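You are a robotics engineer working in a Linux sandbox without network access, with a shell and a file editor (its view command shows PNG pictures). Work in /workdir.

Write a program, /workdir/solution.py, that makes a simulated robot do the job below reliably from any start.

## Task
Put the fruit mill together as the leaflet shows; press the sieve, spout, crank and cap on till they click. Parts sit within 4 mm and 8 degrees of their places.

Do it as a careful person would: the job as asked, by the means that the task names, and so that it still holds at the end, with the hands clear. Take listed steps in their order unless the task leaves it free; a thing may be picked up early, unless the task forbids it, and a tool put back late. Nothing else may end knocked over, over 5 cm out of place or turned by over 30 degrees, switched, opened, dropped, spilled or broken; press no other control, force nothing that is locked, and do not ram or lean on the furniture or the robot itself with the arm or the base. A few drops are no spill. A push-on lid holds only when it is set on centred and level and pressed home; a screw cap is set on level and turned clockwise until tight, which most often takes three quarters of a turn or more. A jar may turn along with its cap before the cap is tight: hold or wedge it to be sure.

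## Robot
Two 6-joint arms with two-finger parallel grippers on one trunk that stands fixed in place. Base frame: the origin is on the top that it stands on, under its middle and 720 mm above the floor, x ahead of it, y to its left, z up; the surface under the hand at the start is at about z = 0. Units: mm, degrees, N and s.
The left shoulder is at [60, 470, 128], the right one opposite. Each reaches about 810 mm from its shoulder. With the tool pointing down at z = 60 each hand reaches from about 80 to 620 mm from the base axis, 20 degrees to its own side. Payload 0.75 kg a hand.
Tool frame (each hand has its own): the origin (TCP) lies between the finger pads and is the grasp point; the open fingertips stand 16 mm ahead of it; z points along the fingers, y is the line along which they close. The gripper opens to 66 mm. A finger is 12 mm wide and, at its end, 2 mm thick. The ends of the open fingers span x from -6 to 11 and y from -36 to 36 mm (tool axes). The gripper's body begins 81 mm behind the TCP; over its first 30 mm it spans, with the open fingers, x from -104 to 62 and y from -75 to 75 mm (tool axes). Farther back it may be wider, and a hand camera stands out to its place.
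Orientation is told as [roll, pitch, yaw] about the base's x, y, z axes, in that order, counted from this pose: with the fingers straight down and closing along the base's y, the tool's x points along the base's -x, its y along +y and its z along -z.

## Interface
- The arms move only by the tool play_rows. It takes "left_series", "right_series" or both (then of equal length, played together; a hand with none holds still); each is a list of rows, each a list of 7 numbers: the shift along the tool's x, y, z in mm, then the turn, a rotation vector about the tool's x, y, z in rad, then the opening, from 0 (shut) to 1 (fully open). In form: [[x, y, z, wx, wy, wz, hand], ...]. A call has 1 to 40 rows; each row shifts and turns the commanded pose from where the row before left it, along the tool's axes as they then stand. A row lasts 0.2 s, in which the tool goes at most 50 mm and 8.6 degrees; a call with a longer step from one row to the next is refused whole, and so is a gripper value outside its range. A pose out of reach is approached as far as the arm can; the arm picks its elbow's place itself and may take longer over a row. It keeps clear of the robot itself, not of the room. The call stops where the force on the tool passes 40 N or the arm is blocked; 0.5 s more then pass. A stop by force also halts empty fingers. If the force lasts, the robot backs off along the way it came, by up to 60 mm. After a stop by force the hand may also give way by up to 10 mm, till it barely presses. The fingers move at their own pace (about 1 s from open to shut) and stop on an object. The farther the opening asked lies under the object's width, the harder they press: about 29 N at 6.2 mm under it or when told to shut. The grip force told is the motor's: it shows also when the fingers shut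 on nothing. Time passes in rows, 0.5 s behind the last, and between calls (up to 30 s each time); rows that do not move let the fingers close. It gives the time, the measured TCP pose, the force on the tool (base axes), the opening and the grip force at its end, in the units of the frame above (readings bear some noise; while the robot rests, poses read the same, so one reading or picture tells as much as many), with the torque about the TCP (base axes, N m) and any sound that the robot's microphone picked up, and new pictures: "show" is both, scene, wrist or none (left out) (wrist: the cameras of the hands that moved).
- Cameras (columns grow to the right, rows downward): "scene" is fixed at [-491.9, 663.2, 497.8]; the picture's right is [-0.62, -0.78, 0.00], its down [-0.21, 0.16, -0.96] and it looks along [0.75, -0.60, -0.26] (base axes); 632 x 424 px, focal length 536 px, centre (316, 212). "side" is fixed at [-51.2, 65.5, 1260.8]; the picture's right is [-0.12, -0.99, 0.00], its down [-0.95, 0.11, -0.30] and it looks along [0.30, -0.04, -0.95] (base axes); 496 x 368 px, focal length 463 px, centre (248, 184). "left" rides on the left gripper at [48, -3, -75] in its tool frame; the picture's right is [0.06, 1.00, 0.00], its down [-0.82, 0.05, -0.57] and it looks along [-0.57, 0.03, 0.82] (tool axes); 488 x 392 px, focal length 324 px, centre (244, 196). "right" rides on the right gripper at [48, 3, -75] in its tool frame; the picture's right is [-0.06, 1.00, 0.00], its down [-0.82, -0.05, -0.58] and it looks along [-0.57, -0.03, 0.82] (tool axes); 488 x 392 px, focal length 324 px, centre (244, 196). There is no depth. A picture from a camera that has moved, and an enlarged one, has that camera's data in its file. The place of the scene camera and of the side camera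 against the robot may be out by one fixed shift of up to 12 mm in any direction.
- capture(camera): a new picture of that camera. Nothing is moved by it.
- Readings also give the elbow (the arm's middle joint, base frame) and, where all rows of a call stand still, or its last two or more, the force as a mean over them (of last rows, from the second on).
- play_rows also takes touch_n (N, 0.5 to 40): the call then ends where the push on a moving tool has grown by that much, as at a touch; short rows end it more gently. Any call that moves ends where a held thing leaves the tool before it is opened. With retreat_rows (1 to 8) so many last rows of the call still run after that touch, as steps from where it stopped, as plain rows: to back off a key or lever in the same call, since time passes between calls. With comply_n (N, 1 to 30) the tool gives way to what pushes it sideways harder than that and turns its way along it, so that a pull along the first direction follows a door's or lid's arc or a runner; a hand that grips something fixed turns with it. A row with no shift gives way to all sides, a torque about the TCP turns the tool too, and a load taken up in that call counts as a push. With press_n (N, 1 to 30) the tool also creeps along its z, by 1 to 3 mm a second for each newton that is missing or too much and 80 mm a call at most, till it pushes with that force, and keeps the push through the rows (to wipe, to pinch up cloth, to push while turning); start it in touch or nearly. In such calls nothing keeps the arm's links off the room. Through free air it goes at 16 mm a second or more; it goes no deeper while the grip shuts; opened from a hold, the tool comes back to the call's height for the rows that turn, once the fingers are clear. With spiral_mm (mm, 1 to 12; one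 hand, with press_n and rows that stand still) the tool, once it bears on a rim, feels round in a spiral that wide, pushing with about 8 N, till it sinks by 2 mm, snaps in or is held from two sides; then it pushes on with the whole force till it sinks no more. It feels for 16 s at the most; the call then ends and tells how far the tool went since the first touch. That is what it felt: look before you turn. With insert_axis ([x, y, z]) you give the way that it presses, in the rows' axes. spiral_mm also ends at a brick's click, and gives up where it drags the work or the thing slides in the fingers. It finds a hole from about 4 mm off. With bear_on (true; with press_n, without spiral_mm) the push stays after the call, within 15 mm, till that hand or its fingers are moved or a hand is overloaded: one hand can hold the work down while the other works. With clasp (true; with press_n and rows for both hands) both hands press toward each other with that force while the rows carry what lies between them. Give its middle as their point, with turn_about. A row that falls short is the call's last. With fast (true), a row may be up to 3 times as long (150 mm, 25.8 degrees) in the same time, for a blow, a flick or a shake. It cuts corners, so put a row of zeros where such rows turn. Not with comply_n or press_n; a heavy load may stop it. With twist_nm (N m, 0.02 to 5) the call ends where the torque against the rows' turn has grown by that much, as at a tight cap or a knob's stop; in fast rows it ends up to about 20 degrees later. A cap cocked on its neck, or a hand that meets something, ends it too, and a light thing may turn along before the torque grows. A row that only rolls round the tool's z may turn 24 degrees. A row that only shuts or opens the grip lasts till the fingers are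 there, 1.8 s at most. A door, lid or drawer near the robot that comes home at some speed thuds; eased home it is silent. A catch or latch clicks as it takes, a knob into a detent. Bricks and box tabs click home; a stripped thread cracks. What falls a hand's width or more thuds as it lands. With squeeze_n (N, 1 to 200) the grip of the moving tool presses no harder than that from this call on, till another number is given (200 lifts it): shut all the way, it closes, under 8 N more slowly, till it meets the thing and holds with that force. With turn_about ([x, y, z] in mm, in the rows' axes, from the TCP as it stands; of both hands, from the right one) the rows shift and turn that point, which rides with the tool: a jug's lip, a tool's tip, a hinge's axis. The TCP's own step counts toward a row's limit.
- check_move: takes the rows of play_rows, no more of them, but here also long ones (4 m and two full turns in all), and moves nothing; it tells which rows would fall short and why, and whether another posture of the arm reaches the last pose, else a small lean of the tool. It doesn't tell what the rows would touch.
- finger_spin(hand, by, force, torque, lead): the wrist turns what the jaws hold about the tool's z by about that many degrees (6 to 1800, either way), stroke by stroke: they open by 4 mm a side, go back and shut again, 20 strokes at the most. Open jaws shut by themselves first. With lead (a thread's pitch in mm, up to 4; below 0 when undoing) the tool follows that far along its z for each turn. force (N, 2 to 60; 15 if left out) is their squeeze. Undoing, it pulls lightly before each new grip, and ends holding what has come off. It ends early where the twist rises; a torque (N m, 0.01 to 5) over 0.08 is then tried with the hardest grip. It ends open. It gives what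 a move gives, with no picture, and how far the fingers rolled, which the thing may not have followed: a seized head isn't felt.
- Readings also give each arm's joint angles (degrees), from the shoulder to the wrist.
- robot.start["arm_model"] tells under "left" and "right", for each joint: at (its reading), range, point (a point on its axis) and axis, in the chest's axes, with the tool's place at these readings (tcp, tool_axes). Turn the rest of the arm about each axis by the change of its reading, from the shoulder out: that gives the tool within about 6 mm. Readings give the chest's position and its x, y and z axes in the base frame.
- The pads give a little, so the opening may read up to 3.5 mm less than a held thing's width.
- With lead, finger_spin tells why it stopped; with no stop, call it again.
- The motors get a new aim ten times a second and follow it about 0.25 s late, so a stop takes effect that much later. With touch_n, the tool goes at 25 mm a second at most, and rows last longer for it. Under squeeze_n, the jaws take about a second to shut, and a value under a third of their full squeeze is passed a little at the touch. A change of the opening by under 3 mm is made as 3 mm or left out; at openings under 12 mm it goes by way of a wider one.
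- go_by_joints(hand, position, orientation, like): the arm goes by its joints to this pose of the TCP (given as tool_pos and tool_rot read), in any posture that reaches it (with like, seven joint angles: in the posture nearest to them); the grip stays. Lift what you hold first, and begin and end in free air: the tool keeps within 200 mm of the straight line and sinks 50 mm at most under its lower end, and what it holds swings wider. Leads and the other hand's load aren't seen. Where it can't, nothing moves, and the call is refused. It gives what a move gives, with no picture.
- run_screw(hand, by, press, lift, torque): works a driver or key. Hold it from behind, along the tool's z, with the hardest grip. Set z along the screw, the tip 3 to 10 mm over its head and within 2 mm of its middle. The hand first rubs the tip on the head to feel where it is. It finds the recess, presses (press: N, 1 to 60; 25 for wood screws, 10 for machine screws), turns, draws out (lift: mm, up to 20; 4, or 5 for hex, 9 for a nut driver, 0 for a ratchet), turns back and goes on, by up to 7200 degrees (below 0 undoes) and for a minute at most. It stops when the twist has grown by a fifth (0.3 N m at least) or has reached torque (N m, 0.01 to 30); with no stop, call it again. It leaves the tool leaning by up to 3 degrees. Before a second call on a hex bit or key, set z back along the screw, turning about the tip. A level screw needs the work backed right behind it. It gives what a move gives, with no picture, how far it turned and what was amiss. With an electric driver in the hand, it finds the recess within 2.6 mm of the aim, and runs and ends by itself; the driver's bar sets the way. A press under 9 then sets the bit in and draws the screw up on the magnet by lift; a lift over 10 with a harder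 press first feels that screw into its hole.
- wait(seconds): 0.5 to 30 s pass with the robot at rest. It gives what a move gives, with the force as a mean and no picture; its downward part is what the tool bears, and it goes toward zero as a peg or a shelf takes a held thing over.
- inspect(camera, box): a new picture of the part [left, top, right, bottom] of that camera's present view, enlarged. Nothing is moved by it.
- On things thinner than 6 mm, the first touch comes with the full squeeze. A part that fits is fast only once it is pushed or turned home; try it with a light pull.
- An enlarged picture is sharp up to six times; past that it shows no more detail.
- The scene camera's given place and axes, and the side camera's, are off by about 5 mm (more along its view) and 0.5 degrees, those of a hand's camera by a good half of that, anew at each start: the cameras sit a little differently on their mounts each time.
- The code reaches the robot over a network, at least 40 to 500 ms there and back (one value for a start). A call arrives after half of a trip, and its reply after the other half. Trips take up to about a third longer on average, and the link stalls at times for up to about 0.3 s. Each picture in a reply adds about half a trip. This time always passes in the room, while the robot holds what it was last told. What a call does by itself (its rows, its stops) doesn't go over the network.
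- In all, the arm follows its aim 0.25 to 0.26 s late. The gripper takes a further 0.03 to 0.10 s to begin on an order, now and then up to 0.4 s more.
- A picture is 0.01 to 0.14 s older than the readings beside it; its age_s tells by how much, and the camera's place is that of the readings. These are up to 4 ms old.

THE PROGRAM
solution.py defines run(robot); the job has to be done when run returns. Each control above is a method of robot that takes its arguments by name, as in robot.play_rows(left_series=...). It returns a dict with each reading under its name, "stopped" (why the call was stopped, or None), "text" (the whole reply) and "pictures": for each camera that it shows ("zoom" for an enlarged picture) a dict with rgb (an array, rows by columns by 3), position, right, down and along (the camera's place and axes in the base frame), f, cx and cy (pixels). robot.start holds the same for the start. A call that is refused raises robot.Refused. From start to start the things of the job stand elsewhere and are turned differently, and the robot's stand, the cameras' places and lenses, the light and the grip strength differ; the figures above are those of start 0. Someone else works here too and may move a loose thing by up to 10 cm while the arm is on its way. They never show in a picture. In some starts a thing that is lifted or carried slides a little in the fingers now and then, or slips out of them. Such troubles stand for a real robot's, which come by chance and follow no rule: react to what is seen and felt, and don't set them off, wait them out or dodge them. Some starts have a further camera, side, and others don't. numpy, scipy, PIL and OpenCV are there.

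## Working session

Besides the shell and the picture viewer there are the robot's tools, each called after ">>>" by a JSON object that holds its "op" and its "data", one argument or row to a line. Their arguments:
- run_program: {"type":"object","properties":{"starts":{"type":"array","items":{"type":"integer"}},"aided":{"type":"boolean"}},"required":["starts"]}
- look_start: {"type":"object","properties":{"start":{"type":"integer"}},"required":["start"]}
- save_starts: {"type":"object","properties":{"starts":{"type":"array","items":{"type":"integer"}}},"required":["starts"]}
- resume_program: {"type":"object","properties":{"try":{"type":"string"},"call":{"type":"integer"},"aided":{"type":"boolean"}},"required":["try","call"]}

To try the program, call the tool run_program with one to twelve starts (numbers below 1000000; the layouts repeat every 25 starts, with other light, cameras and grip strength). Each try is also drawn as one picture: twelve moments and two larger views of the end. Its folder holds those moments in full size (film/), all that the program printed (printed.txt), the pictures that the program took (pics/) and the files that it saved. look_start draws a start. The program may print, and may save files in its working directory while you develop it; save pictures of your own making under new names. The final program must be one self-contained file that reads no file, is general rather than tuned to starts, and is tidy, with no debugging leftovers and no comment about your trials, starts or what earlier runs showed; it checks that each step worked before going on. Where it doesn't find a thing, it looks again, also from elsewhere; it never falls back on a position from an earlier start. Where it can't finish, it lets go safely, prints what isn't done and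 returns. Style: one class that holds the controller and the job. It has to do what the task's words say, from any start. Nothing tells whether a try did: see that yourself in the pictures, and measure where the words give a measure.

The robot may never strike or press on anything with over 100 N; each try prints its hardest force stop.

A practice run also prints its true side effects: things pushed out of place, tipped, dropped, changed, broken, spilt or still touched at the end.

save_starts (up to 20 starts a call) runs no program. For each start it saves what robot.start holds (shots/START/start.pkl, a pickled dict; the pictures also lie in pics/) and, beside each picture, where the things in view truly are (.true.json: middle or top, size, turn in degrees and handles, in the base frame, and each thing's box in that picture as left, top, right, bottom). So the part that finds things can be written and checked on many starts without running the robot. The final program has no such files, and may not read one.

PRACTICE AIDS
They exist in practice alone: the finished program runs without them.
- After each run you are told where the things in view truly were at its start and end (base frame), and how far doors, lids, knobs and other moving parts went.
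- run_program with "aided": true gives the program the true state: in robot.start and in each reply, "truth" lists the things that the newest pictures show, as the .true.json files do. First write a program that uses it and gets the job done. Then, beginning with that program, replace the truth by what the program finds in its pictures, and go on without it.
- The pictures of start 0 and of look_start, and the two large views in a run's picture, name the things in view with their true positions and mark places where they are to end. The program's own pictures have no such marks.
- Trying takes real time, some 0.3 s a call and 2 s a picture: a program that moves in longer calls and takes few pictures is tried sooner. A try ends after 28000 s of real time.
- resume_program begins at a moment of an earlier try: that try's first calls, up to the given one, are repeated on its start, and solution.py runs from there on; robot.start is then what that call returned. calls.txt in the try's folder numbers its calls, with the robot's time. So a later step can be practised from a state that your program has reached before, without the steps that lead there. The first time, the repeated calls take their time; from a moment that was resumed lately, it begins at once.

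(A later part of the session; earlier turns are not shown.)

>>> {"op": "run_program", "data": {
  "starts": [25,26,27,28,29,30,31,32,33,34,35,36],
  "aided": true
}}

```text
start 25: the program crashed; ended at 43 s after 28 calls; force stops 0; side effects: none; picture: runs/011_start25/film.png
truly, at the start (base frame, mm): pulp bowl middle [463.0, -277.0, 24.0], turned 107.0 degrees; peel cup middle [222.0, -488.0, 26.0], turned -63.0 degrees; auger middle [173.0, -11.0, 40.0], turned -88.0 degrees; mill seal middle [332.0, 85.0, 40.0], turned -5.0 degrees; brass collar middle [324.0, 29.0, 40.0], turned -117.0 degrees; hopper middle [584.0, -547.0, 37.0], turned -8.0 degrees; pusher middle [186.0, -245.0, 49.0], turned 77.0 degrees; cone sieve middle [246.0, 49.0, 40.0], turned 96.0 degrees; peel spout middle [259.0, -51.0, 40.0], turned 96.0 degrees; crank middle [386.0, -38.0, 41.0], turned 8.0 degrees; crank cap middle [402.0, 49.0, 40.0], turned 101.0 degrees; drain disc middle [330.0, 322.0, 13.0], turned -90.0 degrees; spindle middle [335.0, 207.0, 65.0], turned -90.0 degrees; press basket middle [295.0, 687.0, 38.0], turned -90.0 degrees; press handle middle [415.0, 312.0, 17.0], turned -90.0 degrees; washer middle [245.0, 267.0, 19.0], turned -90.0 degrees
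truly, at the end (base frame, mm): pulp bowl middle [463.0, -277.0, 24.0], turned 107.0 degrees; peel cup middle [222.0, -488.0, 26.0], turned -63.0 degrees; auger middle [173.0, -11.0, 40.0], turned -88.0 degrees; mill seal middle [332.0, 85.0, 40.0], turned -5.0 degrees; brass collar middle [324.0, 29.0, 40.0], turned -117.0 degrees; hopper middle [584.0, -547.0, 37.0], turned -8.0 degrees; pusher middle [186.0, -245.0, 49.0], turned 77.0 degrees; cone sieve middle [246.0, 49.0, 40.0], turned 96.0 degrees; peel spout middle [259.0, -51.0, 40.0], turned 96.0 degrees; crank middle [386.0, -38.0, 41.0], turned 8.0 degrees; crank cap middle [402.0, 49.0, 40.0], turned 101.0 degrees; spindle middle [335.0, 207.0, 65.0], turned -90.0 degrees; drying rack middle [300.0, 5.0, 17.0], turned -82.0 degrees; wing nut middle [250.0, 204.0, 19.0], turned -90.0 degrees; hopper holder middle [425.0, -505.0, 11.0], turned -90.0 degrees; wing nut middle [415.0, 204.0, 19.0], turned -90.0 degrees
dict_keys(['stopped', 'text', 'taken', 'truth', 'pictures'])
look time: 17.7
left_tool_pos: [308.5, 469.7, 331.0]
left_tool_rot: [0.0, 0.0, 0.1]
left_ft_force: [-2.4, -0.5, -1.1]
left_torque: [0.01, 0.1, 0.01]
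left_finger_gap: 66.0
left_gripper_force: 0.0
left_joint angles: [0.1, -17.7, 0.0, 88.5, 0.0, 109.3, 0.1]
left_elbow: [24.8, 469.9, 432.0]
right_tool_pos: [
Traceback (most recent call last):
  File "solution.py", line 306, in run
    for psi,rho,t,turn in((-45,400,5,0),(-65,480,10,0),(-58,600,25,-30)): look('left',psi,rho,t,turn=turn)
                                                                          ~~~~^^^^^^^^^^^^^^^^^^^^^^^^^^^^
  File "solution.py", line 300, in look
    x.go(h,pose(p,ori(psi+turn,t)),'look'); x.r=robot.capture(camera=h)
    ~~~~^^^^^^^^^^^^^^^^^^^^^^^^^^^^^^^^^^
  File "solution.py", line 289, in go
    def go(s,h,T,tag='',**k): s.goq(h,ik(h,T),tag,**k)
                              ~~~~~^^^^^^^^^^^^^^^^^^^
  File "solution.py", line 287, in goq
    q0=ik(h,s.cmd[h]); n=int(np.degrees(abs(q-q0)).max()/3)+1
                                            ~^~~
TypeError: unsupported operand type(s) for -: 'NoneType' and 'float'

start 26: the program crashed; ended at 45 s after 28 calls; force stops 0; side effects: none; picture: runs/011_start26/film.png
truly, at the start (base frame, mm): pulp bowl middle [266.0, -413.0, 24.0], turned 37.0 degrees; peel cup middle [225.0, -215.0, 26.0], turned 86.0 degrees; auger middle [168.0, 90.0, 40.0], turned -99.0 degrees; mill seal middle [343.0, 154.0, 40.0], turned -16.0 degrees; brass collar middle [324.0, 100.0, 40.0], turned -128.0 degrees; hopper middle [431.0, -201.0, 37.0], turned 151.0 degrees; pusher middle [176.0, -283.0, 49.0], turned -174.0 degrees; cone sieve middle [251.0, 135.0, 40.0], turned 85.0 degrees; peel spout middle [245.0, 35.0, 40.0], turned 85.0 degrees; crank middle [372.0, 23.0, 41.0], turned -4.0 degrees; crank cap middle [405.0, 105.0, 40.0], turned 90.0 degrees; press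 handle middle [415.0, 362.0, 17.0], turned -90.0 degrees; drain disc middle [330.0, 372.0, 13.0], turned -90.0 degrees; spindle middle [335.0, 257.0, 65.0], turned -90.0 degrees; cross beam middle [490.0, 322.0, 31.0], turned -90.0 degrees; leaflet middle [633.0, 552.0, 133.0], turned -90.0 degrees
truly, at the end (base frame, mm): pulp bowl middle [266.0, -413.0, 24.0], turned 37.0 degrees; peel cup middle [225.0, -215.0, 26.0], turned 86.0 degrees; auger middle [168.0, 90.0, 40.0], turned -99.0 degrees; mill seal middle [343.0, 154.0, 40.0], turned -16.0 degrees; brass collar middle [324.0, 100.0, 40.0], turned -128.0 degrees; hopper middle [431.0, -201.0, 37.0], turned 151.0 degrees; pusher middle [176.0, -283.0, 49.0], turned -174.0 degrees; cone sieve middle [251.0, 135.0, 40.0], turned 85.0 degrees; peel spout middle [245.0, 35.0, 40.0], turned 85.0 degrees; crank middle [372.0, 23.0, 41.0], turned -4.0 degrees; crank cap middle [405.0, 105.0, 40.0], turned 90.0 degrees; drying rack middle [296.0, 82.0, 17.0], turned -94.0 degrees; spindle middle [335.0, 257.0, 65.0], turned -90.0 degrees; hopper holder middle [425.0, -455.0, 11.0], turned -90.0 degrees; wing nut middle [250.0, 254.0, 19.0], turned -90.0 degrees; wing nut middle [415.0, 254.0, 19.0], turned -90.0 degrees
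dict_keys(['stopped', 'text', 'taken', 'truth', 'pictures'])
look time: 19.2
left_tool_pos: [311.7, 469.3, 328.1]
left_tool_rot: [0.1, 0.3, -0.1]
left_ft_force: [3.8, -0.3, 2.9]
left_torque: [0.03, 0.08, 0.02]
left_finger_gap: 66.0
left_gripper_force: 0.1
left_joint angles: [0.2, -17.1, 0.0, 88.6, -0.1, 108.9, 0.0]
left_elbow: [27.9, 470.1, 432.0]
right_tool_pos: 
Traceback (most recent call last):
  File "solution.py", line 306, in run
    for psi,rho,t,turn in((-45,400,5,0),(-65,480,10,0),(-58,600,25,-30)): look('left',psi,rho,t,turn=turn)
                                                                          ~~~~^^^^^^^^^^^^^^^^^^^^^^^^^^^^
  File "solution.py", line 300, in look
    x.go(h,pose(p,ori(psi+turn,t)),'look'); x.r=robot.capture(camera=h)
    ~~~~^^^^^^^^^^^^^^^^^^^^^^^^^^^^^^^^^^
  File "solution.py", line 289, in go
    def go(s,h,T,tag='',**k): s.goq(h,ik(h,T),tag,**k)
                              ~~~~~^^^^^^^^^^^^^^^^^^^
  File "solution.py", line 287, in goq
    q0=ik(h,s.cmd[h]); n=int(np.degrees(abs(q-q0)).max()/3)+1
                                            ~^~~
TypeError: unsupported operand type(s) for -: 'NoneType' and 'float'

start 27: the program crashed; ended at 44 s after 28 calls; force stops 0; side effects: none; picture: runs/011_start27/film.png
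truly, at the start (base frame, mm): pulp bowl middle [239.0, -186.0, 24.0], turned 175.0 degrees; peel cup middle [260.0, -396.0, 26.0], turned -135.0 degrees; auger middle [145.0, -4.0, 40.0], turned -85.0 degrees; mill seal middle [298.0, 101.0, 40.0], turned -2.0 degrees; brass collar middle [294.0, 44.0, 40.0], turned -113.0 degrees; hopper middle [524.0, -532.0, 37.0], turned 33.0 degrees; pusher middle [181.0, -358.0, 49.0], turned -162.0 degrees; cone sieve middle [214.0, 61.0, 40.0], turned 99.0 degrees; peel spout middle [233.0, -39.0, 40.0], turned 99.0 degrees; crank middle [359.0, -19.0, 41.0], turned 11.0 degrees; crank cap middle [371.0, 69.0, 40.0], turned 104.0 degrees; leaflet middle [634.0, 502.0, 133.0], turned -90.0 degrees; press handle middle [415.0, 312.0, 17.0], turned -90.0 degrees; drain disc middle [330.0, 322.0, 13.0], turned -90.0 degrees; washer middle [245.0, 332.0, 19.0], turned -90.0 degrees; cross beam middle [490.0, 272.0, 31.0], turned -90.0 degrees
truly, at the end (base frame, mm): pulp bowl middle [239.0, -186.0, 24.0], turned 175.0 degrees; peel cup middle [260.0, -396.0, 26.0], turned -135.0 degrees; auger middle [145.0, -4.0, 40.0], turned -85.0 degrees; mill seal middle [298.0, 101.0, 40.0], turned -2.0 degrees; brass collar middle [294.0, 44.0, 40.0], turned -113.0 degrees; hopper middle [524.0, -532.0, 37.0], turned 33.0 degrees; pusher middle [181.0, -358.0, 49.0], turned -162.0 degrees; cone sieve middle [214.0, 61.0, 40.0], turned 99.0 degrees; peel spout middle [233.0, -39.0, 40.0], turned 99.0 degrees; crank middle [359.0, -19.0, 41.0], turned 11.0 degrees; crank cap middle [371.0, 69.0, 40.0], turned 104.0 degrees; spindle middle [335.0, 207.0, 65.0], turned -90.0 degrees; drying rack middle [271.0, 19.0, 17.0], turned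 -79.0 degrees; wing nut middle [250.0, 204.0, 19.0], turned -90.0 degrees; hopper holder middle [425.0, -505.0, 11.0], turned -90.0 degrees; wing nut middle [415.0, 204.0, 19.0], turned -90.0 degrees
dict_keys(['stopped', 'text', 'taken', 'truth', 'pictures'])
look time: 19.2
left_tool_pos: [310.8, 470.5, 328.0]
left_tool_rot: [-0.1, 0.5, 0.1]
left_ft_force: [3.6, -0.9, 1.7]
left_torque: [0.05, 0.09, 0.04]
left_finger_gap: 66.1
left_gripper_force: 0.0
left_joint angles: [-0.2, -17.2, 0.0, 88.6, 0.1, 109.1, -0.1]
left_elbow: [27.7, 469.8, 431.9]
right_tool_pos:
Traceback (most recent call last):
  File "solution.py", line 306, in run
    for psi,rho,t,turn in((-45,400,5,0),(-65,480,10,0),(-58,600,25,-30)): look('left',psi,rho,t,turn=turn)
                                                                          ~~~~^^^^^^^^^^^^^^^^^^^^^^^^^^^^
  File "solution.py", line 300, in look
    x.go(h,pose(p,ori(psi+turn,t)),'look'); x.r=robot.capture(camera=h)
    ~~~~^^^^^^^^^^^^^^^^^^^^^^^^^^^^^^^^^^
  File "solution.py", line 289, in go
    def go(s,h,T,tag='',**k): s.goq(h,ik(h,T),tag,**k)
                              ~~~~~^^^^^^^^^^^^^^^^^^^
  File "solution.py", line 287, in goq
    q0=ik(h,s.cmd[h]); n=int(np.degrees(abs(q-q0)).max()/3)+1
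                                            ~^~~
TypeError: unsupported operand type(s) for -: 'NoneType' and 'float'

start 28: the program crashed; ended at 0 s after 0 calls; force stops 0; side effects: none; picture: runs/011_start28/film.png
truly, at the start (base frame, mm): pulp bowl middle [134.0, -261.0, 24.0], turned -14.0 degrees; peel cup middle [249.0, -198.0, 26.0], turned 95.0 degrees; auger middle [217.0, 22.0, 40.0], turned -94.0 degrees; mill seal middle [385.0, 101.0, 40.0], turned -11.0 degrees; brass collar middle [371.0, 46.0, 40.0], turned -122.0 degrees; hopper middle [414.0, -481.0, 45.0], turned -53.0 degrees; pusher middle [457.0, -374.0, 49.0], turned 165.0 degrees; cone sieve middle [295.0, 74.0, 40.0], turned 90.0 degrees; peel spout middle [298.0, -26.0, 40.0], turned 90.0 degrees; crank middle [426.0, -27.0, 41.0], turned 2.0 degrees; crank cap middle [451.0, 58.0, 40.0], turned 95.0 degrees; spindle middle [335.0, 207.0, 65.0], turned -90.0 degrees; drying rack middle [344.0, 25.0, 17.0], turned -88.0 degrees; hopper holder middle [416.0, -501.0, 11.0], turned -114.0 degrees; wing nut middle [250.0, 204.0, 19.0], turned -90.0 degrees; wing nut middle [415.0, 204.0, 19.0], turned -90.0 degrees
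truly, at the end (base frame, mm): pulp bowl middle [134.0, -261.0, 24.0], turned -14.0 degrees; peel cup middle [249.0, -198.0, 26.0], turned 95.0 degrees; auger middle [217.0, 22.0, 40.0], turned -94.0 degrees; mill seal middle [385.0, 101.0, 40.0], turned -11.0 degrees; brass collar middle [371.0, 46.0, 40.0], turned -122.0 degrees; hopper middle [414.0, -481.0, 45.0], turned -53.0 degrees; pusher middle [457.0, -374.0, 49.0], turned 165.0 degrees; cone sieve middle [295.0, 74.0, 40.0], turned 90.0 degrees; peel spout middle [298.0, -26.0, 40.0], turned 90.0 degrees; crank middle [426.0, -27.0, 41.0], turned 2.0 degrees; crank cap middle [451.0, 58.0, 40.0], turned 95.0 degrees; spindle middle [335.0, 207.0, 65.0], turned -90.0 degrees; drying rack middle [344.0, 25.0, 17.0], turned -88.0 degrees; hopper holder middle [416.0, -501.0, 11.0], turned -114.0 degrees; wing nut middle [250.0, 204.0, 19.0], turned -90.0 degrees; wing nut middle [415.0, 204.0, 19.0], turned -90.0 degrees
Traceback (most recent call last):
  File "solution.py", line 297, in run
    T=x.cmd[h].copy(); T[2,3]=335; x.go(h,T)
                                   ~~~~^^^^^
  File "solution.py", line 289, in go
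    def go(s,h,T,tag='',**k): s.goq(h,ik(h,T),tag,**k)
                              ~~~~~^^^^^^^^^^^^^^^^^^^
  File "solution.py", line 287, in goq
    q0=ik(h,s.cmd[h]); n=int(np.degrees(abs(q-q0)).max()/3)+1
                                            ~^~~
TypeError: unsupported operand type(s) for -: 'NoneType' and 'float'

start 29: the program crashed; ended at 44 s after 28 calls; force stops 0; side effects: none; picture: runs/011_start29/film.png
truly, at the start (base frame, mm): pulp bowl middle [256.0, -447.0, 24.0], turned 40.0 degrees; peel cup middle [472.0, -373.0, 26.0], turned -40.0 degrees; auger middle [228.0, 12.0, 40.0], turned -100.0 degrees; mill seal middle [404.0, 73.0, 40.0], turned -17.0 degrees; brass collar middle [385.0, 19.0, 40.0], turned -129.0 degrees; hopper middle [206.0, -304.0, 37.0], turned -111.0 degrees; pusher middle [490.0, -277.0, 49.0], turned 127.0 degrees; cone sieve middle [312.0, 56.0, 40.0], turned 84.0 degrees; peel spout middle [304.0, -45.0, 40.0], turned 84.0 degrees; crank middle [431.0, -58.0, 41.0], turned -4.0 degrees; crank cap middle [465.0, 23.0, 40.0], turned 89.0 degrees; leaflet middle [634.0, 502.0, 133.0], turned -90.0 degrees; press handle middle [415.0, 312.0, 17.0], turned -90.0 degrees; drain disc middle [330.0, 322.0, 13.0], turned -90.0 degrees; hopper holder middle [425.0, -505.0, 11.0], turned -90.0 degrees; washer middle [245.0, 332.0, 19.0], turned -90.0 degrees
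truly, at the end (base frame, mm): pulp bowl middle [256.0, -447.0, 24.0], turned 40.0 degrees; peel cup middle [472.0, -373.0, 26.0], turned -40.0 degrees; auger middle [228.0, 12.0, 40.0], turned -100.0 degrees; mill seal middle [404.0, 73.0, 40.0], turned -17.0 degrees; brass collar middle [385.0, 19.0, 40.0], turned -129.0 degrees; hopper middle [206.0, -304.0, 37.0], turned -111.0 degrees; pusher middle [490.0, -277.0, 49.0], turned 127.0 degrees; cone sieve middle [312.0, 56.0, 40.0], turned 84.0 degrees; peel spout middle [304.0, -45.0, 40.0], turned 84.0 degrees; crank middle [431.0, -58.0, 41.0], turned -4.0 degrees; crank cap middle [465.0, 23.0, 40.0], turned 89.0 degrees; spindle middle [335.0, 207.0, 65.0], turned -90.0 degrees; drying rack middle [356.0, 2.0, 17.0], turned -94.0 degrees; wing nut middle [250.0, 204.0, 19.0], turned -90.0 degrees; hopper holder middle [425.0, -505.0, 11.0], turned -90.0 degrees; wing nut middle [415.0, 204.0, 19.0], turned -90.0 degrees
dict_keys(['stopped', 'text', 'taken', 'truth', 'pictures'])
look time: 18.1
left_tool_pos: [312.3, 469.6, 329.4]
left_tool_rot: [-0.1, 0.2, -0.1]
left_ft_force: [3.8, 0.1, 2.4]
left_torque: [0.0, 0.13, 0.04]
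left_finger_gap: 66.1
left_gripper_force: 0.1
left_joint angles: [0.0, -17.1, 0.0, 88.2, 0.1, 109.1, -0.1]
left_elbow: [28.9, 470.0, 432.1]
right_tool_pos: [
Traceback (most recent call last):
  File "solution.py", line 306, in run
    for psi,rho,t,turn in((-45,400,5,0),(-65,480,10,0),(-58,600,25,-30)): look('left',psi,rho,t,turn=turn)
                                                                          ~~~~^^^^^^^^^^^^^^^^^^^^^^^^^^^^
  File "solution.py", line 300, in look
    x.go(h,pose(p,ori(psi+turn,t)),'look'); x.r=robot.capture(camera=h)
    ~~~~^^^^^^^^^^^^^^^^^^^^^^^^^^^^^^^^^^
  File "solution.py", line 289, in go
    def go(s,h,T,tag='',**k): s.goq(h,ik(h,T),tag,**k)
                              ~~~~~^^^^^^^^^^^^^^^^^^^
  File "solution.py", line 287, in goq
    q0=ik(h,s.cmd[h]); n=int(np.degrees(abs(q-q0)).max()/3)+1
                                            ~^~~
TypeError: unsupported operand type(s) for -: 'NoneType' and 'float'

start 30: the program crashed; ended at 40 s after 28 calls; force stops 0; side effects: none; picture: runs/011_start30/film.png
truly, at the start (base frame, mm): pulp bowl middle [233.0, -454.0, 24.0], turned 82.0 degrees; peel cup middle [217.0, -299.0, 26.0], turned -94.0 degrees; auger middle [211.0, -65.0, 40.0], turned -81.0 degrees; mill seal middle [357.0, 50.0, 40.0], turned 2.0 degrees; brass collar middle [357.0, -7.0, 40.0], turned -110.0 degrees; hopper middle [440.0, -417.0, 37.0], turned 164.0 degrees; pusher middle [117.0, -349.0, 49.0], turned 148.0 degrees; cone sieve middle [276.0, 4.0, 40.0], turned 103.0 degrees; peel spout middle [301.0, -94.0, 40.0], turned 103.0 degrees; crank middle [426.0, -66.0, 41.0], turned 14.0 degrees; crank cap middle [432.0, 22.0, 40.0], turned 108.0 degrees; press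 basket middle [295.0, 637.0, 38.0], turned -90.0 degrees; washer middle [245.0, 282.0, 19.0], turned -90.0 degrees; drain disc middle [330.0, 272.0, 13.0], turned -90.0 degrees; press handle middle [415.0, 262.0, 17.0], turned -90.0 degrees; spindle middle [335.0, 157.0, 65.0], turned -90.0 degrees
truly, at the end (base frame, mm): pulp bowl middle [233.0, -454.0, 24.0], turned 82.0 degrees; peel cup middle [217.0, -299.0, 26.0], turned -94.0 degrees; auger middle [211.0, -65.0, 40.0], turned -81.0 degrees; mill seal middle [357.0, 50.0, 40.0], turned 2.0 degrees; brass collar middle [357.0, -7.0, 40.0], turned -110.0 degrees; hopper middle [440.0, -417.0, 37.0], turned 164.0 degrees; pusher middle [117.0, -349.0, 49.0], turned 148.0 degrees; cone sieve middle [276.0, 4.0, 40.0], turned 103.0 degrees; peel spout middle [301.0, -94.0, 40.0], turned 103.0 degrees; crank middle [426.0, -66.0, 41.0], turned 14.0 degrees; crank cap middle [432.0, 22.0, 40.0], turned 108.0 degrees; spindle middle [335.0, 157.0, 65.0], turned -90.0 degrees; wing nut middle [250.0, 154.0, 19.0], turned -90.0 degrees; drying rack middle [335.0, -34.0, 17.0], turned -76.0 degrees; hopper holder middle [425.0, -555.0, 11.0], turned -90.0 degrees; washer middle [245.0, 217.0, 19.0], turned -90.0 degrees
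dict_keys(['stopped', 'text', 'taken', 'truth', 'pictures'])
look time: 15.7
left_tool_pos: [307.1, 469.9, 331.7]
left_tool_rot: [0.0, -0.2, -0.1]
left_ft_force: [-2.5, 0.6, -0.8]
left_torque: [-0.02, 0.12, 0.0]
left_finger_gap: 65.9
left_gripper_force: 0.0
left_joint angles: [-0.1, -18.1, 0.0, 88.7, 0.0, 109.3, -0.2]
left_elbow: [24.1, 470.0, 431.9]
right_tool_po
Traceback (most recent call last):
  File "solution.py", line 306, in run
    for psi,rho,t,turn in((-45,400,5,0),(-65,480,10,0),(-58,600,25,-30)): look('left',psi,rho,t,turn=turn)
                                                                          ~~~~^^^^^^^^^^^^^^^^^^^^^^^^^^^^
  File "solution.py", line 300, in look
    x.go(h,pose(p,ori(psi+turn,t)),'look'); x.r=robot.capture(camera=h)
    ~~~~^^^^^^^^^^^^^^^^^^^^^^^^^^^^^^^^^^
  File "solution.py", line 289, in go
    def go(s,h,T,tag='',**k): s.goq(h,ik(h,T),tag,**k)
                              ~~~~~^^^^^^^^^^^^^^^^^^^
  File "solution.py", line 287, in goq
    q0=ik(h,s.cmd[h]); n=int(np.degrees(abs(q-q0)).max()/3)+1
                                            ~^~~
TypeError: unsupported operand type(s) for -: 'NoneType' and 'float'

start 31: the program crashed; ended at 48 s after 28 calls; force stops 0; side effects: none; picture: runs/011_start31/film.png
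truly, at the start (base frame, mm): pulp bowl middle [406.0, -321.0, 24.0], turned 169.0 degrees; peel cup middle [59.0, -235.0, 26.0], turned -69.0 degrees; auger middle [168.0, 68.0, 40.0], turned -90.0 degrees; mill seal middle [330.0, 159.0, 40.0], turned -7.0 degrees; brass collar middle [320.0, 102.0, 40.0], turned -119.0 degrees; hopper middle [167.0, -273.0, 37.0], turned 12.0 degrees; pusher middle [218.0, -395.0, 49.0], turned -164.0 degrees; cone sieve middle [243.0, 126.0, 40.0], turned 94.0 degrees; peel spout middle [252.0, 25.0, 40.0], turned 94.0 degrees; crank middle [380.0, 34.0, 41.0], turned 6.0 degrees; crank cap middle [399.0, 120.0, 40.0], turned 99.0 degrees; leaflet middle [584.0, 552.0, 133.0], turned -90.0 degrees; press handle middle [365.0, 362.0, 17.0], turned -90.0 degrees; cross beam middle [440.0, 322.0, 31.0], turned -90.0 degrees; drain disc middle [280.0, 372.0, 13.0], turned -90.0 degrees; spindle middle [285.0, 257.0, 65.0], turned -90.0 degrees
truly, at the end (base frame, mm): pulp bowl middle [406.0, -321.0, 24.0], turned 169.0 degrees; peel cup middle [59.0, -235.0, 26.0], turned -69.0 degrees; auger middle [168.0, 68.0, 40.0], turned -90.0 degrees; mill seal middle [330.0, 159.0, 40.0], turned -7.0 degrees; brass collar middle [320.0, 102.0, 40.0], turned -119.0 degrees; hopper middle [167.0, -273.0, 37.0], turned 12.0 degrees; pusher middle [218.0, -395.0, 49.0], turned -164.0 degrees; cone sieve middle [243.0, 126.0, 40.0], turned 94.0 degrees; peel spout middle [252.0, 25.0, 40.0], turned 94.0 degrees; crank middle [380.0, 34.0, 41.0], turned 6.0 degrees; crank cap middle [399.0, 120.0, 40.0], turned 99.0 degrees; drying rack middle [295.0, 80.0, 17.0], turned -84.0 degrees; spindle middle [285.0, 257.0, 65.0], turned -90.0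 degrees; hopper holder middle [375.0, -455.0, 11.0], turned -90.0 degrees; wing nut middle [200.0, 254.0, 19.0], turned -90.0 degrees; wing nut middle [365.0, 254.0, 19.0], turned -90.0 degrees
dict_keys(['stopped', 'text', 'taken', 'truth', 'pictures'])
look time: 20.9
left_tool_pos: [311.3, 469.9, 328.3]
left_tool_rot: [0.1, 0.1, -0.2]
left_ft_force: [2.0, 0.4, 2.7]
left_torque: [0.07, 0.05, 0.05]
left_finger_gap: 66.0
left_gripper_force: 0.0
left_joint angles: [0.1, -17.3, 0.0, 88.7, -0.1, 108.8, -0.2]
left_elbow: [28.0, 469.9, 431.8]
right_tool_pos: 
Traceback (most recent call last):
  File "solution.py", line 306, in run
    for psi,rho,t,turn in((-45,400,5,0),(-65,480,10,0),(-58,600,25,-30)): look('left',psi,rho,t,turn=turn)
                                                                          ~~~~^^^^^^^^^^^^^^^^^^^^^^^^^^^^
  File "solution.py", line 300, in look
    x.go(h,pose(p,ori(psi+turn,t)),'look'); x.r=robot.capture(camera=h)
    ~~~~^^^^^^^^^^^^^^^^^^^^^^^^^^^^^^^^^^
  File "solution.py", line 289, in go
    def go(s,h,T,tag='',**k): s.goq(h,ik(h,T),tag,**k)
                              ~~~~~^^^^^^^^^^^^^^^^^^^
  File "solution.py", line 287, in goq
    q0=ik(h,s.cmd[h]); n=int(np.degrees(abs(q-q0)).max()/3)+1
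                                            ~^~~
TypeError: unsupported operand type(s) for -: 'NoneType' and 'float'

start 32: the program crashed; ended at 0 s after 0 calls; force stops 0; side effects: none; picture: runs/011_start32/film.png
truly, at the start (base frame, mm): pulp bowl middle [220.0, -389.0, 24.0], turned 98.0 degrees; peel cup middle [7.0, -245.0, 26.0], turned -74.0 degrees; auger middle [102.0, 62.0, 40.0], turned -89.0 degrees; mill seal middle [262.0, 156.0, 40.0], turned -6.0 degrees; brass collar middle [253.0, 100.0, 40.0], turned -117.0 degrees; hopper middle [387.0, -207.0, 37.0], turned -109.0 degrees; pusher middle [192.0, -218.0, 49.0], turned -18.0 degrees; cone sieve middle [175.0, 122.0, 40.0], turned 95.0 degrees; peel spout middle [187.0, 21.0, 40.0], turned 95.0 degrees; crank middle [314.0, 32.0, 41.0], turned 7.0 degrees; crank cap middle [332.0, 119.0, 40.0], turned 100.0 degrees; drying rack middle [228.0, 77.0, 17.0], turned -83.0 degrees; hopper holder middle [375.0, -455.0, 11.0], turned -90.0 degrees; spindle middle [285.0, 257.0, 65.0], turned -90.0 degrees; wing nut middle [365.0, 254.0, 19.0], turned -90.0 degrees; wing nut middle [200.0, 254.0, 19.0], turned -90.0 degrees
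truly, at the end (base frame, mm): pulp bowl middle [220.0, -389.0, 24.0], turned 98.0 degrees; peel cup middle [7.0, -245.0, 26.0], turned -74.0 degrees; auger middle [102.0, 62.0, 40.0], turned -89.0 degrees; mill seal middle [262.0, 156.0, 40.0], turned -6.0 degrees; brass collar middle [253.0, 100.0, 40.0], turned -117.0 degrees; hopper middle [387.0, -207.0, 37.0], turned -109.0 degrees; pusher middle [192.0, -218.0, 49.0], turned -18.0 degrees; cone sieve middle [175.0, 122.0, 40.0], turned 95.0 degrees; peel spout middle [187.0, 21.0, 40.0], turned 95.0 degrees; crank middle [314.0, 32.0, 41.0], turned 7.0 degrees; crank cap middle [332.0, 119.0, 40.0], turned 100.0 degrees; drying rack middle [228.0, 77.0, 17.0], turned -83.0 degrees; hopper holder middle [375.0, -455.0, 11.0], turned -90.0 degrees; spindle middle [285.0, 257.0, 65.0], turned -90.0 degrees; wing nut middle [365.0, 254.0, 19.0], turned -90.0 degrees; wing nut middle [200.0, 254.0, 19.0], turned -90.0 degrees
Traceback (most recent call last):
  File "solution.py", line 297, in run
    T=x.cmd[h].copy(); T[2,3]=335; x.go(h,T)
                                   ~~~~^^^^^
  File "solution.py", line 289, in go
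    def go(s,h,T,tag='',**k): s.goq(h,ik(h,T),tag,**k)
                              ~~~~~^^^^^^^^^^^^^^^^^^^
  File "solution.py", line 287, in goq
    q0=ik(h,s.cmd[h]); n=int(np.degrees(abs(q-q0)).max()/3)+1
                                            ~^~~
TypeError: unsupported operand type(s) for -: 'NoneType' and 'float'

start 33: the program crashed; ended at 0 s after 0 calls; force stops 0; side effects: none; picture: runs/011_start33/film.png
truly, at the start (base frame, mm): pulp bowl middle [161.0, -105.0, 24.0], turned 173.0 degrees; peel cup middle [365.0, -363.0, 26.0], turned -72.0 degrees; auger middle [116.0, 66.0, 40.0], turned -93.0 degrees; mill seal middle [282.0, 148.0, 40.0], turned -10.0 degrees; brass collar middle [269.0, 93.0, 40.0], turned -121.0 degrees; hopper middle [403.0, -251.0, 31.0], turned 80.0 degrees; pusher middle [186.0, -303.0, 49.0], turned 49.0 degrees; cone sieve middle [193.0, 120.0, 40.0], turned 91.0 degrees; peel spout middle [198.0, 19.0, 40.0], turned 91.0 degrees; crank middle [325.0, 21.0, 41.0], turned 3.0 degrees; crank cap middle [349.0, 107.0, 40.0], turned 97.0 degrees; drying rack middle [243.0, 71.0, 17.0], turned -87.0 degrees; spindle middle [285.0, 257.0, 65.0], turned -90.0 degrees; leaflet middle [557.0, -168.0, 133.0], turned -91.0 degrees; wing nut middle [365.0, 254.0, 19.0], turned -90.0 degrees; wing nut middle [200.0, 254.0, 19.0], turned -90.0 degrees
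truly, at the end (base frame, mm): pulp bowl middle [161.0, -105.0, 24.0], turned 173.0 degrees; peel cup middle [365.0, -363.0, 26.0], turned -72.0 degrees; auger middle [116.0, 66.0, 40.0], turned -93.0 degrees; mill seal middle [282.0, 148.0, 40.0], turned -10.0 degrees; brass collar middle [269.0, 93.0, 40.0], turned -121.0 degrees; hopper middle [403.0, -251.0, 31.0], turned 80.0 degrees; pusher middle [186.0, -303.0, 49.0], turned 49.0 degrees; cone sieve middle [193.0, 120.0, 40.0], turned 91.0 degrees; peel spout middle [198.0, 19.0, 40.0], turned 91.0 degrees; crank middle [325.0, 21.0, 41.0], turned 3.0 degrees; crank cap middle [349.0, 107.0, 40.0], turned 97.0 degrees; drying rack middle [243.0, 71.0, 17.0], turned -87.0 degrees; spindle middle [285.0, 257.0, 65.0], turned -90.0 degrees; leaflet middle [557.0, -168.0, 133.0], turned -91.0 degrees; wing nut middle [365.0, 254.0, 19.0], turned -90.0 degrees; wing nut middle [200.0, 254.0, 19.0], turned -90.0 degrees
Traceback (most recent call last):
  File "solution.py", line 297, in run
    T=x.cmd[h].copy(); T[2,3]=335; x.go(h,T)
                                   ~~~~^^^^^
  File "solution.py", line 289, in go
    def go(s,h,T,tag='',**k): s.goq(h,ik(h,T),tag,**k)
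                              ~~~~~^^^^^^^^^^^^^^^^^^^
  File "solution.py", line 287, in goq
    q0=ik(h,s.cmd[h]); n=int(np.degrees(abs(q-q0)).max()/3)+1
                                            ~^~~
TypeError: unsupported operand type(s) for -: 'NoneType' and 'float'

start 34: the program crashed; ended at 50 s after 28 calls; force stops 0; side effects: none; picture: runs/011_start34/film.png
truly, at the start (base frame, mm): pulp bowl middle [234.0, -467.0, 24.0], turned 5.0 degrees; peel cup middle [230.0, -308.0, 26.0], turned -66.0 degrees; auger middle [209.0, 21.0, 40.0], turned -90.0 degrees; mill seal middle [371.0, 111.0, 40.0], turned -7.0 degrees; brass collar middle [362.0, 55.0, 40.0], turned -119.0 degrees; hopper middle [475.0, -291.0, 31.0], turned -50.0 degrees; pusher middle [451.0, -434.0, 49.0], turned 101.0 degrees; cone sieve middle [284.0, 78.0, 40.0], turned 94.0 degrees; peel spout middle [294.0, -22.0, 40.0], turned 94.0 degrees; crank middle [421.0, -14.0, 41.0], turned 6.0 degrees; crank cap middle [440.0, 72.0, 40.0], turned 99.0 degrees; hopper holder middle [425.0, -505.0, 11.0], turned -90.0 degrees; leaflet middle [634.0, 502.0, 133.0], turned -90.0 degrees; press handle middle [415.0, 312.0, 17.0], turned -90.0 degrees; drain disc middle [330.0, 322.0, 13.0], turned -90.0 degrees; washer middle [245.0, 332.0, 19.0], turned -90.0 degrees
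truly, at the end (base frame, mm): pulp bowl middle [234.0, -467.0, 24.0], turned 5.0 degrees; peel cup middle [230.0, -308.0, 26.0], turned -66.0 degrees; auger middle [209.0, 21.0, 40.0], turned -90.0 degrees; mill seal middle [371.0, 111.0, 40.0], turned -7.0 degrees; brass collar middle [362.0, 55.0, 40.0], turned -119.0 degrees; hopper middle [475.0, -291.0, 31.0], turned -50.0 degrees; pusher middle [451.0, -434.0, 49.0], turned 101.0 degrees; cone sieve middle [284.0, 78.0, 40.0], turned 94.0 degrees; peel spout middle [294.0, -22.0, 40.0], turned 94.0 degrees; crank middle [421.0, -14.0, 41.0], turned 6.0 degrees; crank cap middle [440.0, 72.0, 40.0], turned 99.0 degrees; spindle middle [335.0, 207.0, 65.0], turned -90.0 degrees; drying rack middle [336.0, 32.0, 17.0], turned -84.0 degrees; wing nut middle [250.0, 204.0, 19.0], turned -90.0 degrees; hopper holder middle [425.0, -505.0, 11.0], turned -90.0 degrees; wing nut middle [415.0, 204.0, 19.0], turned -90.0 degrees
dict_keys(['stopped', 'text', 'taken', 'truth', 'pictures'])
look time: 20.5
left_tool_pos: [311.7, 469.6, 327.3]
left_tool_rot: [0.0, 0.6, -0.1]
left_ft_force: [2.9, 0.0, 2.0]
left_torque: [-0.01, 0.1, 0.0]
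left_finger_gap: 65.9
left_gripper_force: 0.1
left_joint angles: [0.2, -17.0, 0.0, 88.6, 0.0, 109.0, 0.0]
left_elbow: [29.1, 469.9, 432.1]
right_tool_pos: [11
Traceback (most recent call last):
  File "solution.py", line 306, in run
    for psi,rho,t,turn in((-45,400,5,0),(-65,480,10,0),(-58,600,25,-30)): look('left',psi,rho,t,turn=turn)
                                                                          ~~~~^^^^^^^^^^^^^^^^^^^^^^^^^^^^
  File "solution.py", line 300, in look
    x.go(h,pose(p,ori(psi+turn,t)),'look'); x.r=robot.capture(camera=h)
    ~~~~^^^^^^^^^^^^^^^^^^^^^^^^^^^^^^^^^^
  File "solution.py", line 289, in go
    def go(s,h,T,tag='',**k): s.goq(h,ik(h,T),tag,**k)
                              ~~~~~^^^^^^^^^^^^^^^^^^^
  File "solution.py", line 287, in goq
    q0=ik(h,s.cmd[h]); n=int(np.degrees(abs(q-q0)).max()/3)+1
                                            ~^~~
TypeError: unsupported operand type(s) for -: 'NoneType' and 'float'

start 35: the program crashed; ended at 51 s after 28 calls; force stops 0; side effects: none; picture: runs/011_start35/film.png
truly, at the start (base frame, mm): pulp bowl middle [206.0, -398.0, 24.0], turned 50.0 degrees; peel cup middle [196.0, -149.0, 26.0], turned 138.0 degrees; auger middle [226.0, 42.0, 40.0], turned -94.0 degrees; mill seal middle [393.0, 122.0, 40.0], turned -11.0 degrees; brass collar middle [380.0, 67.0, 40.0], turned -122.0 degrees; hopper middle [395.0, -381.0, 34.0], turned -55.0 degrees; pusher middle [430.0, -236.0, 49.0], turned -6.0 degrees; cone sieve middle [304.0, 95.0, 40.0], turned 91.0 degrees; peel spout middle [308.0, -6.0, 40.0], turned 90.0 degrees; crank middle [435.0, -5.0, 41.0], turned 2.0 degrees; crank cap middle [460.0, 80.0, 40.0], turned 96.0 degrees; washer middle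 [245.0, 382.0, 19.0], turned -90.0 degrees; spindle middle [335.0, 257.0, 65.0], turned -90.0 degrees; drain disc middle [330.0, 372.0, 13.0], turned -90.0 degrees; press handle middle [415.0, 362.0, 17.0], turned -90.0 degrees; washer middle [245.0, 317.0, 19.0], turned -90.0 degrees
truly, at the end (base frame, mm): pulp bowl middle [206.0, -398.0, 24.0], turned 50.0 degrees; peel cup middle [196.0, -149.0, 26.0], turned 138.0 degrees; auger middle [226.0, 42.0, 40.0], turned -94.0 degrees; mill seal middle [393.0, 122.0, 40.0], turned -11.0 degrees; brass collar middle [380.0, 67.0, 40.0], turned -122.0 degrees; hopper middle [395.0, -381.0, 34.0], turned -55.0 degrees; pusher middle [430.0, -236.0, 49.0], turned -6.0 degrees; cone sieve middle [304.0, 95.0, 40.0], turned 91.0 degrees; peel spout middle [308.0, -6.0, 40.0], turned 90.0 degrees; crank middle [435.0, -5.0, 41.0], turned 2.0 degrees; crank cap middle [460.0, 80.0, 40.0], turned 96.0 degrees; drying rack middle [354.0, 46.0, 17.0], turned -88.0 degrees; spindle middle [335.0, 257.0, 65.0], turned -90.0 degrees; hopper holder middle [425.0, -455.0, 11.0], turned -90.0 degrees; wing nut middle [250.0, 254.0, 19.0], turned -90.0 degrees; wing nut middle [415.0, 254.0, 19.0], turned -90.0 degrees
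dict_keys(['stopped', 'text', 'taken', 'truth', 'pictures'])
look time: 21.1
left_tool_pos: [309.0, 470.5, 330.9]
left_tool_rot: [0.2, -0.1, 0.0]
left_ft_force: [-1.4, 0.6, -1.1]
left_torque: [0.03, 0.07, 0.01]
left_finger_gap: 66.0
left_gripper_force: 0.0
left_joint angles: [0.0, -17.7, 0.0, 88.4, -0.2, 109.1, -0.1]
left_elbow: [25.9, 470.1, 431.8]
right_tool_pos
Traceback (most recent call last):
  File "solution.py", line 306, in run
    for psi,rho,t,turn in((-45,400,5,0),(-65,480,10,0),(-58,600,25,-30)): look('left',psi,rho,t,turn=turn)
                                                                          ~~~~^^^^^^^^^^^^^^^^^^^^^^^^^^^^
  File "solution.py", line 300, in look
    x.go(h,pose(p,ori(psi+turn,t)),'look'); x.r=robot.capture(camera=h)
    ~~~~^^^^^^^^^^^^^^^^^^^^^^^^^^^^^^^^^^
  File "solution.py", line 289, in go
    def go(s,h,T,tag='',**k): s.goq(h,ik(h,T),tag,**k)
                              ~~~~~^^^^^^^^^^^^^^^^^^^
  File "solution.py", line 287, in goq
    q0=ik(h,s.cmd[h]); n=int(np.degrees(abs(q-q0)).max()/3)+1
                                            ~^~~
TypeError: unsupported operand type(s) for -: 'NoneType' and 'float'

start 36: the program crashed; ended at 0 s after 0 calls; force stops 0; side effects: none; picture: runs/011_start36/film.png
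truly, at the start (base frame, mm): pulp bowl middle [404.0, -349.0, 24.0], turned -93.0 degrees; peel cup middle [404.0, -210.0, 26.0], turned 50.0 degrees; auger middle [167.0, 87.0, 40.0], turned -97.0 degrees; mill seal middle [339.0, 157.0, 40.0], turned -14.0 degrees; brass collar middle [322.0, 102.0, 40.0], turned -126.0 degrees; hopper middle [211.0, -405.0, 37.0], turned -123.0 degrees; pusher middle [169.0, -240.0, 49.0], turned 148.0 degrees; cone sieve middle [248.0, 135.0, 40.0], turned 87.0 degrees; peel spout middle [245.0, 34.0, 40.0], turned 87.0 degrees; crank middle [373.0, 27.0, 41.0], turned -1.0 degrees; crank cap middle [402.0, 110.0, 40.0], turned 92.0 degrees; hopper holder middle [375.0, -455.0, 11.0], turned -90.0 degrees; drying rack middle [294.0, 83.0, 17.0], turned -91.0 degrees; spindle middle [285.0, 257.0, 65.0], turned -90.0 degrees; wing nut middle [365.0, 254.0, 19.0], turned -90.0 degrees; wing nut middle [200.0, 254.0, 19.0], turned -90.0 degrees
truly, at the end (base frame, mm): pulp bowl middle [404.0, -349.0, 24.0], turned -93.0 degrees; peel cup middle [404.0, -210.0, 26.0], turned 50.0 degrees; auger middle [167.0, 87.0, 40.0], turned -97.0 degrees; mill seal middle [339.0, 157.0, 40.0], turned -14.0 degrees; brass collar middle [322.0, 102.0, 40.0], turned -126.0 degrees; hopper middle [211.0, -405.0, 37.0], turned -123.0 degrees; pusher middle [169.0, -240.0, 49.0], turned 148.0 degrees; cone sieve middle [248.0, 135.0, 40.0], turned 87.0 degrees; peel spout middle [245.0, 34.0, 40.0], turned 87.0 degrees; crank middle [373.0, 27.0, 41.0], turned -1.0 degrees; crank cap middle [402.0, 110.0, 40.0], turned 92.0 degrees; hopper holder middle [375.0, -455.0, 11.0], turned -90.0 degrees; drying rack middle [294.0, 83.0, 17.0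], turned -91.0 degrees; spindle middle [285.0, 257.0, 65.0], turned -90.0 degrees; wing nut middle [365.0, 254.0, 19.0], turned -90.0 degrees; wing nut middle [200.0, 254.0, 19.0], turned -90.0 degrees
Traceback (most recent call last):
  File "solution.py", line 297, in run
    T=x.cmd[h].copy(); T[2,3]=335; x.go(h,T)
                                   ~~~~^^^^^
  File "solution.py", line 289, in go
    def go(s,h,T,tag='',**k): s.goq(h,ik(h,T),tag,**k)
                              ~~~~~^^^^^^^^^^^^^^^^^^^
  File "solution.py", line 287, in goq
    q0=ik(h,s.cmd[h]); n=int(np.degrees(abs(q-q0)).max()/3)+1
                                            ~^~~
TypeError: unsupported operand type(s) for -: 'NoneType' and 'float'
```

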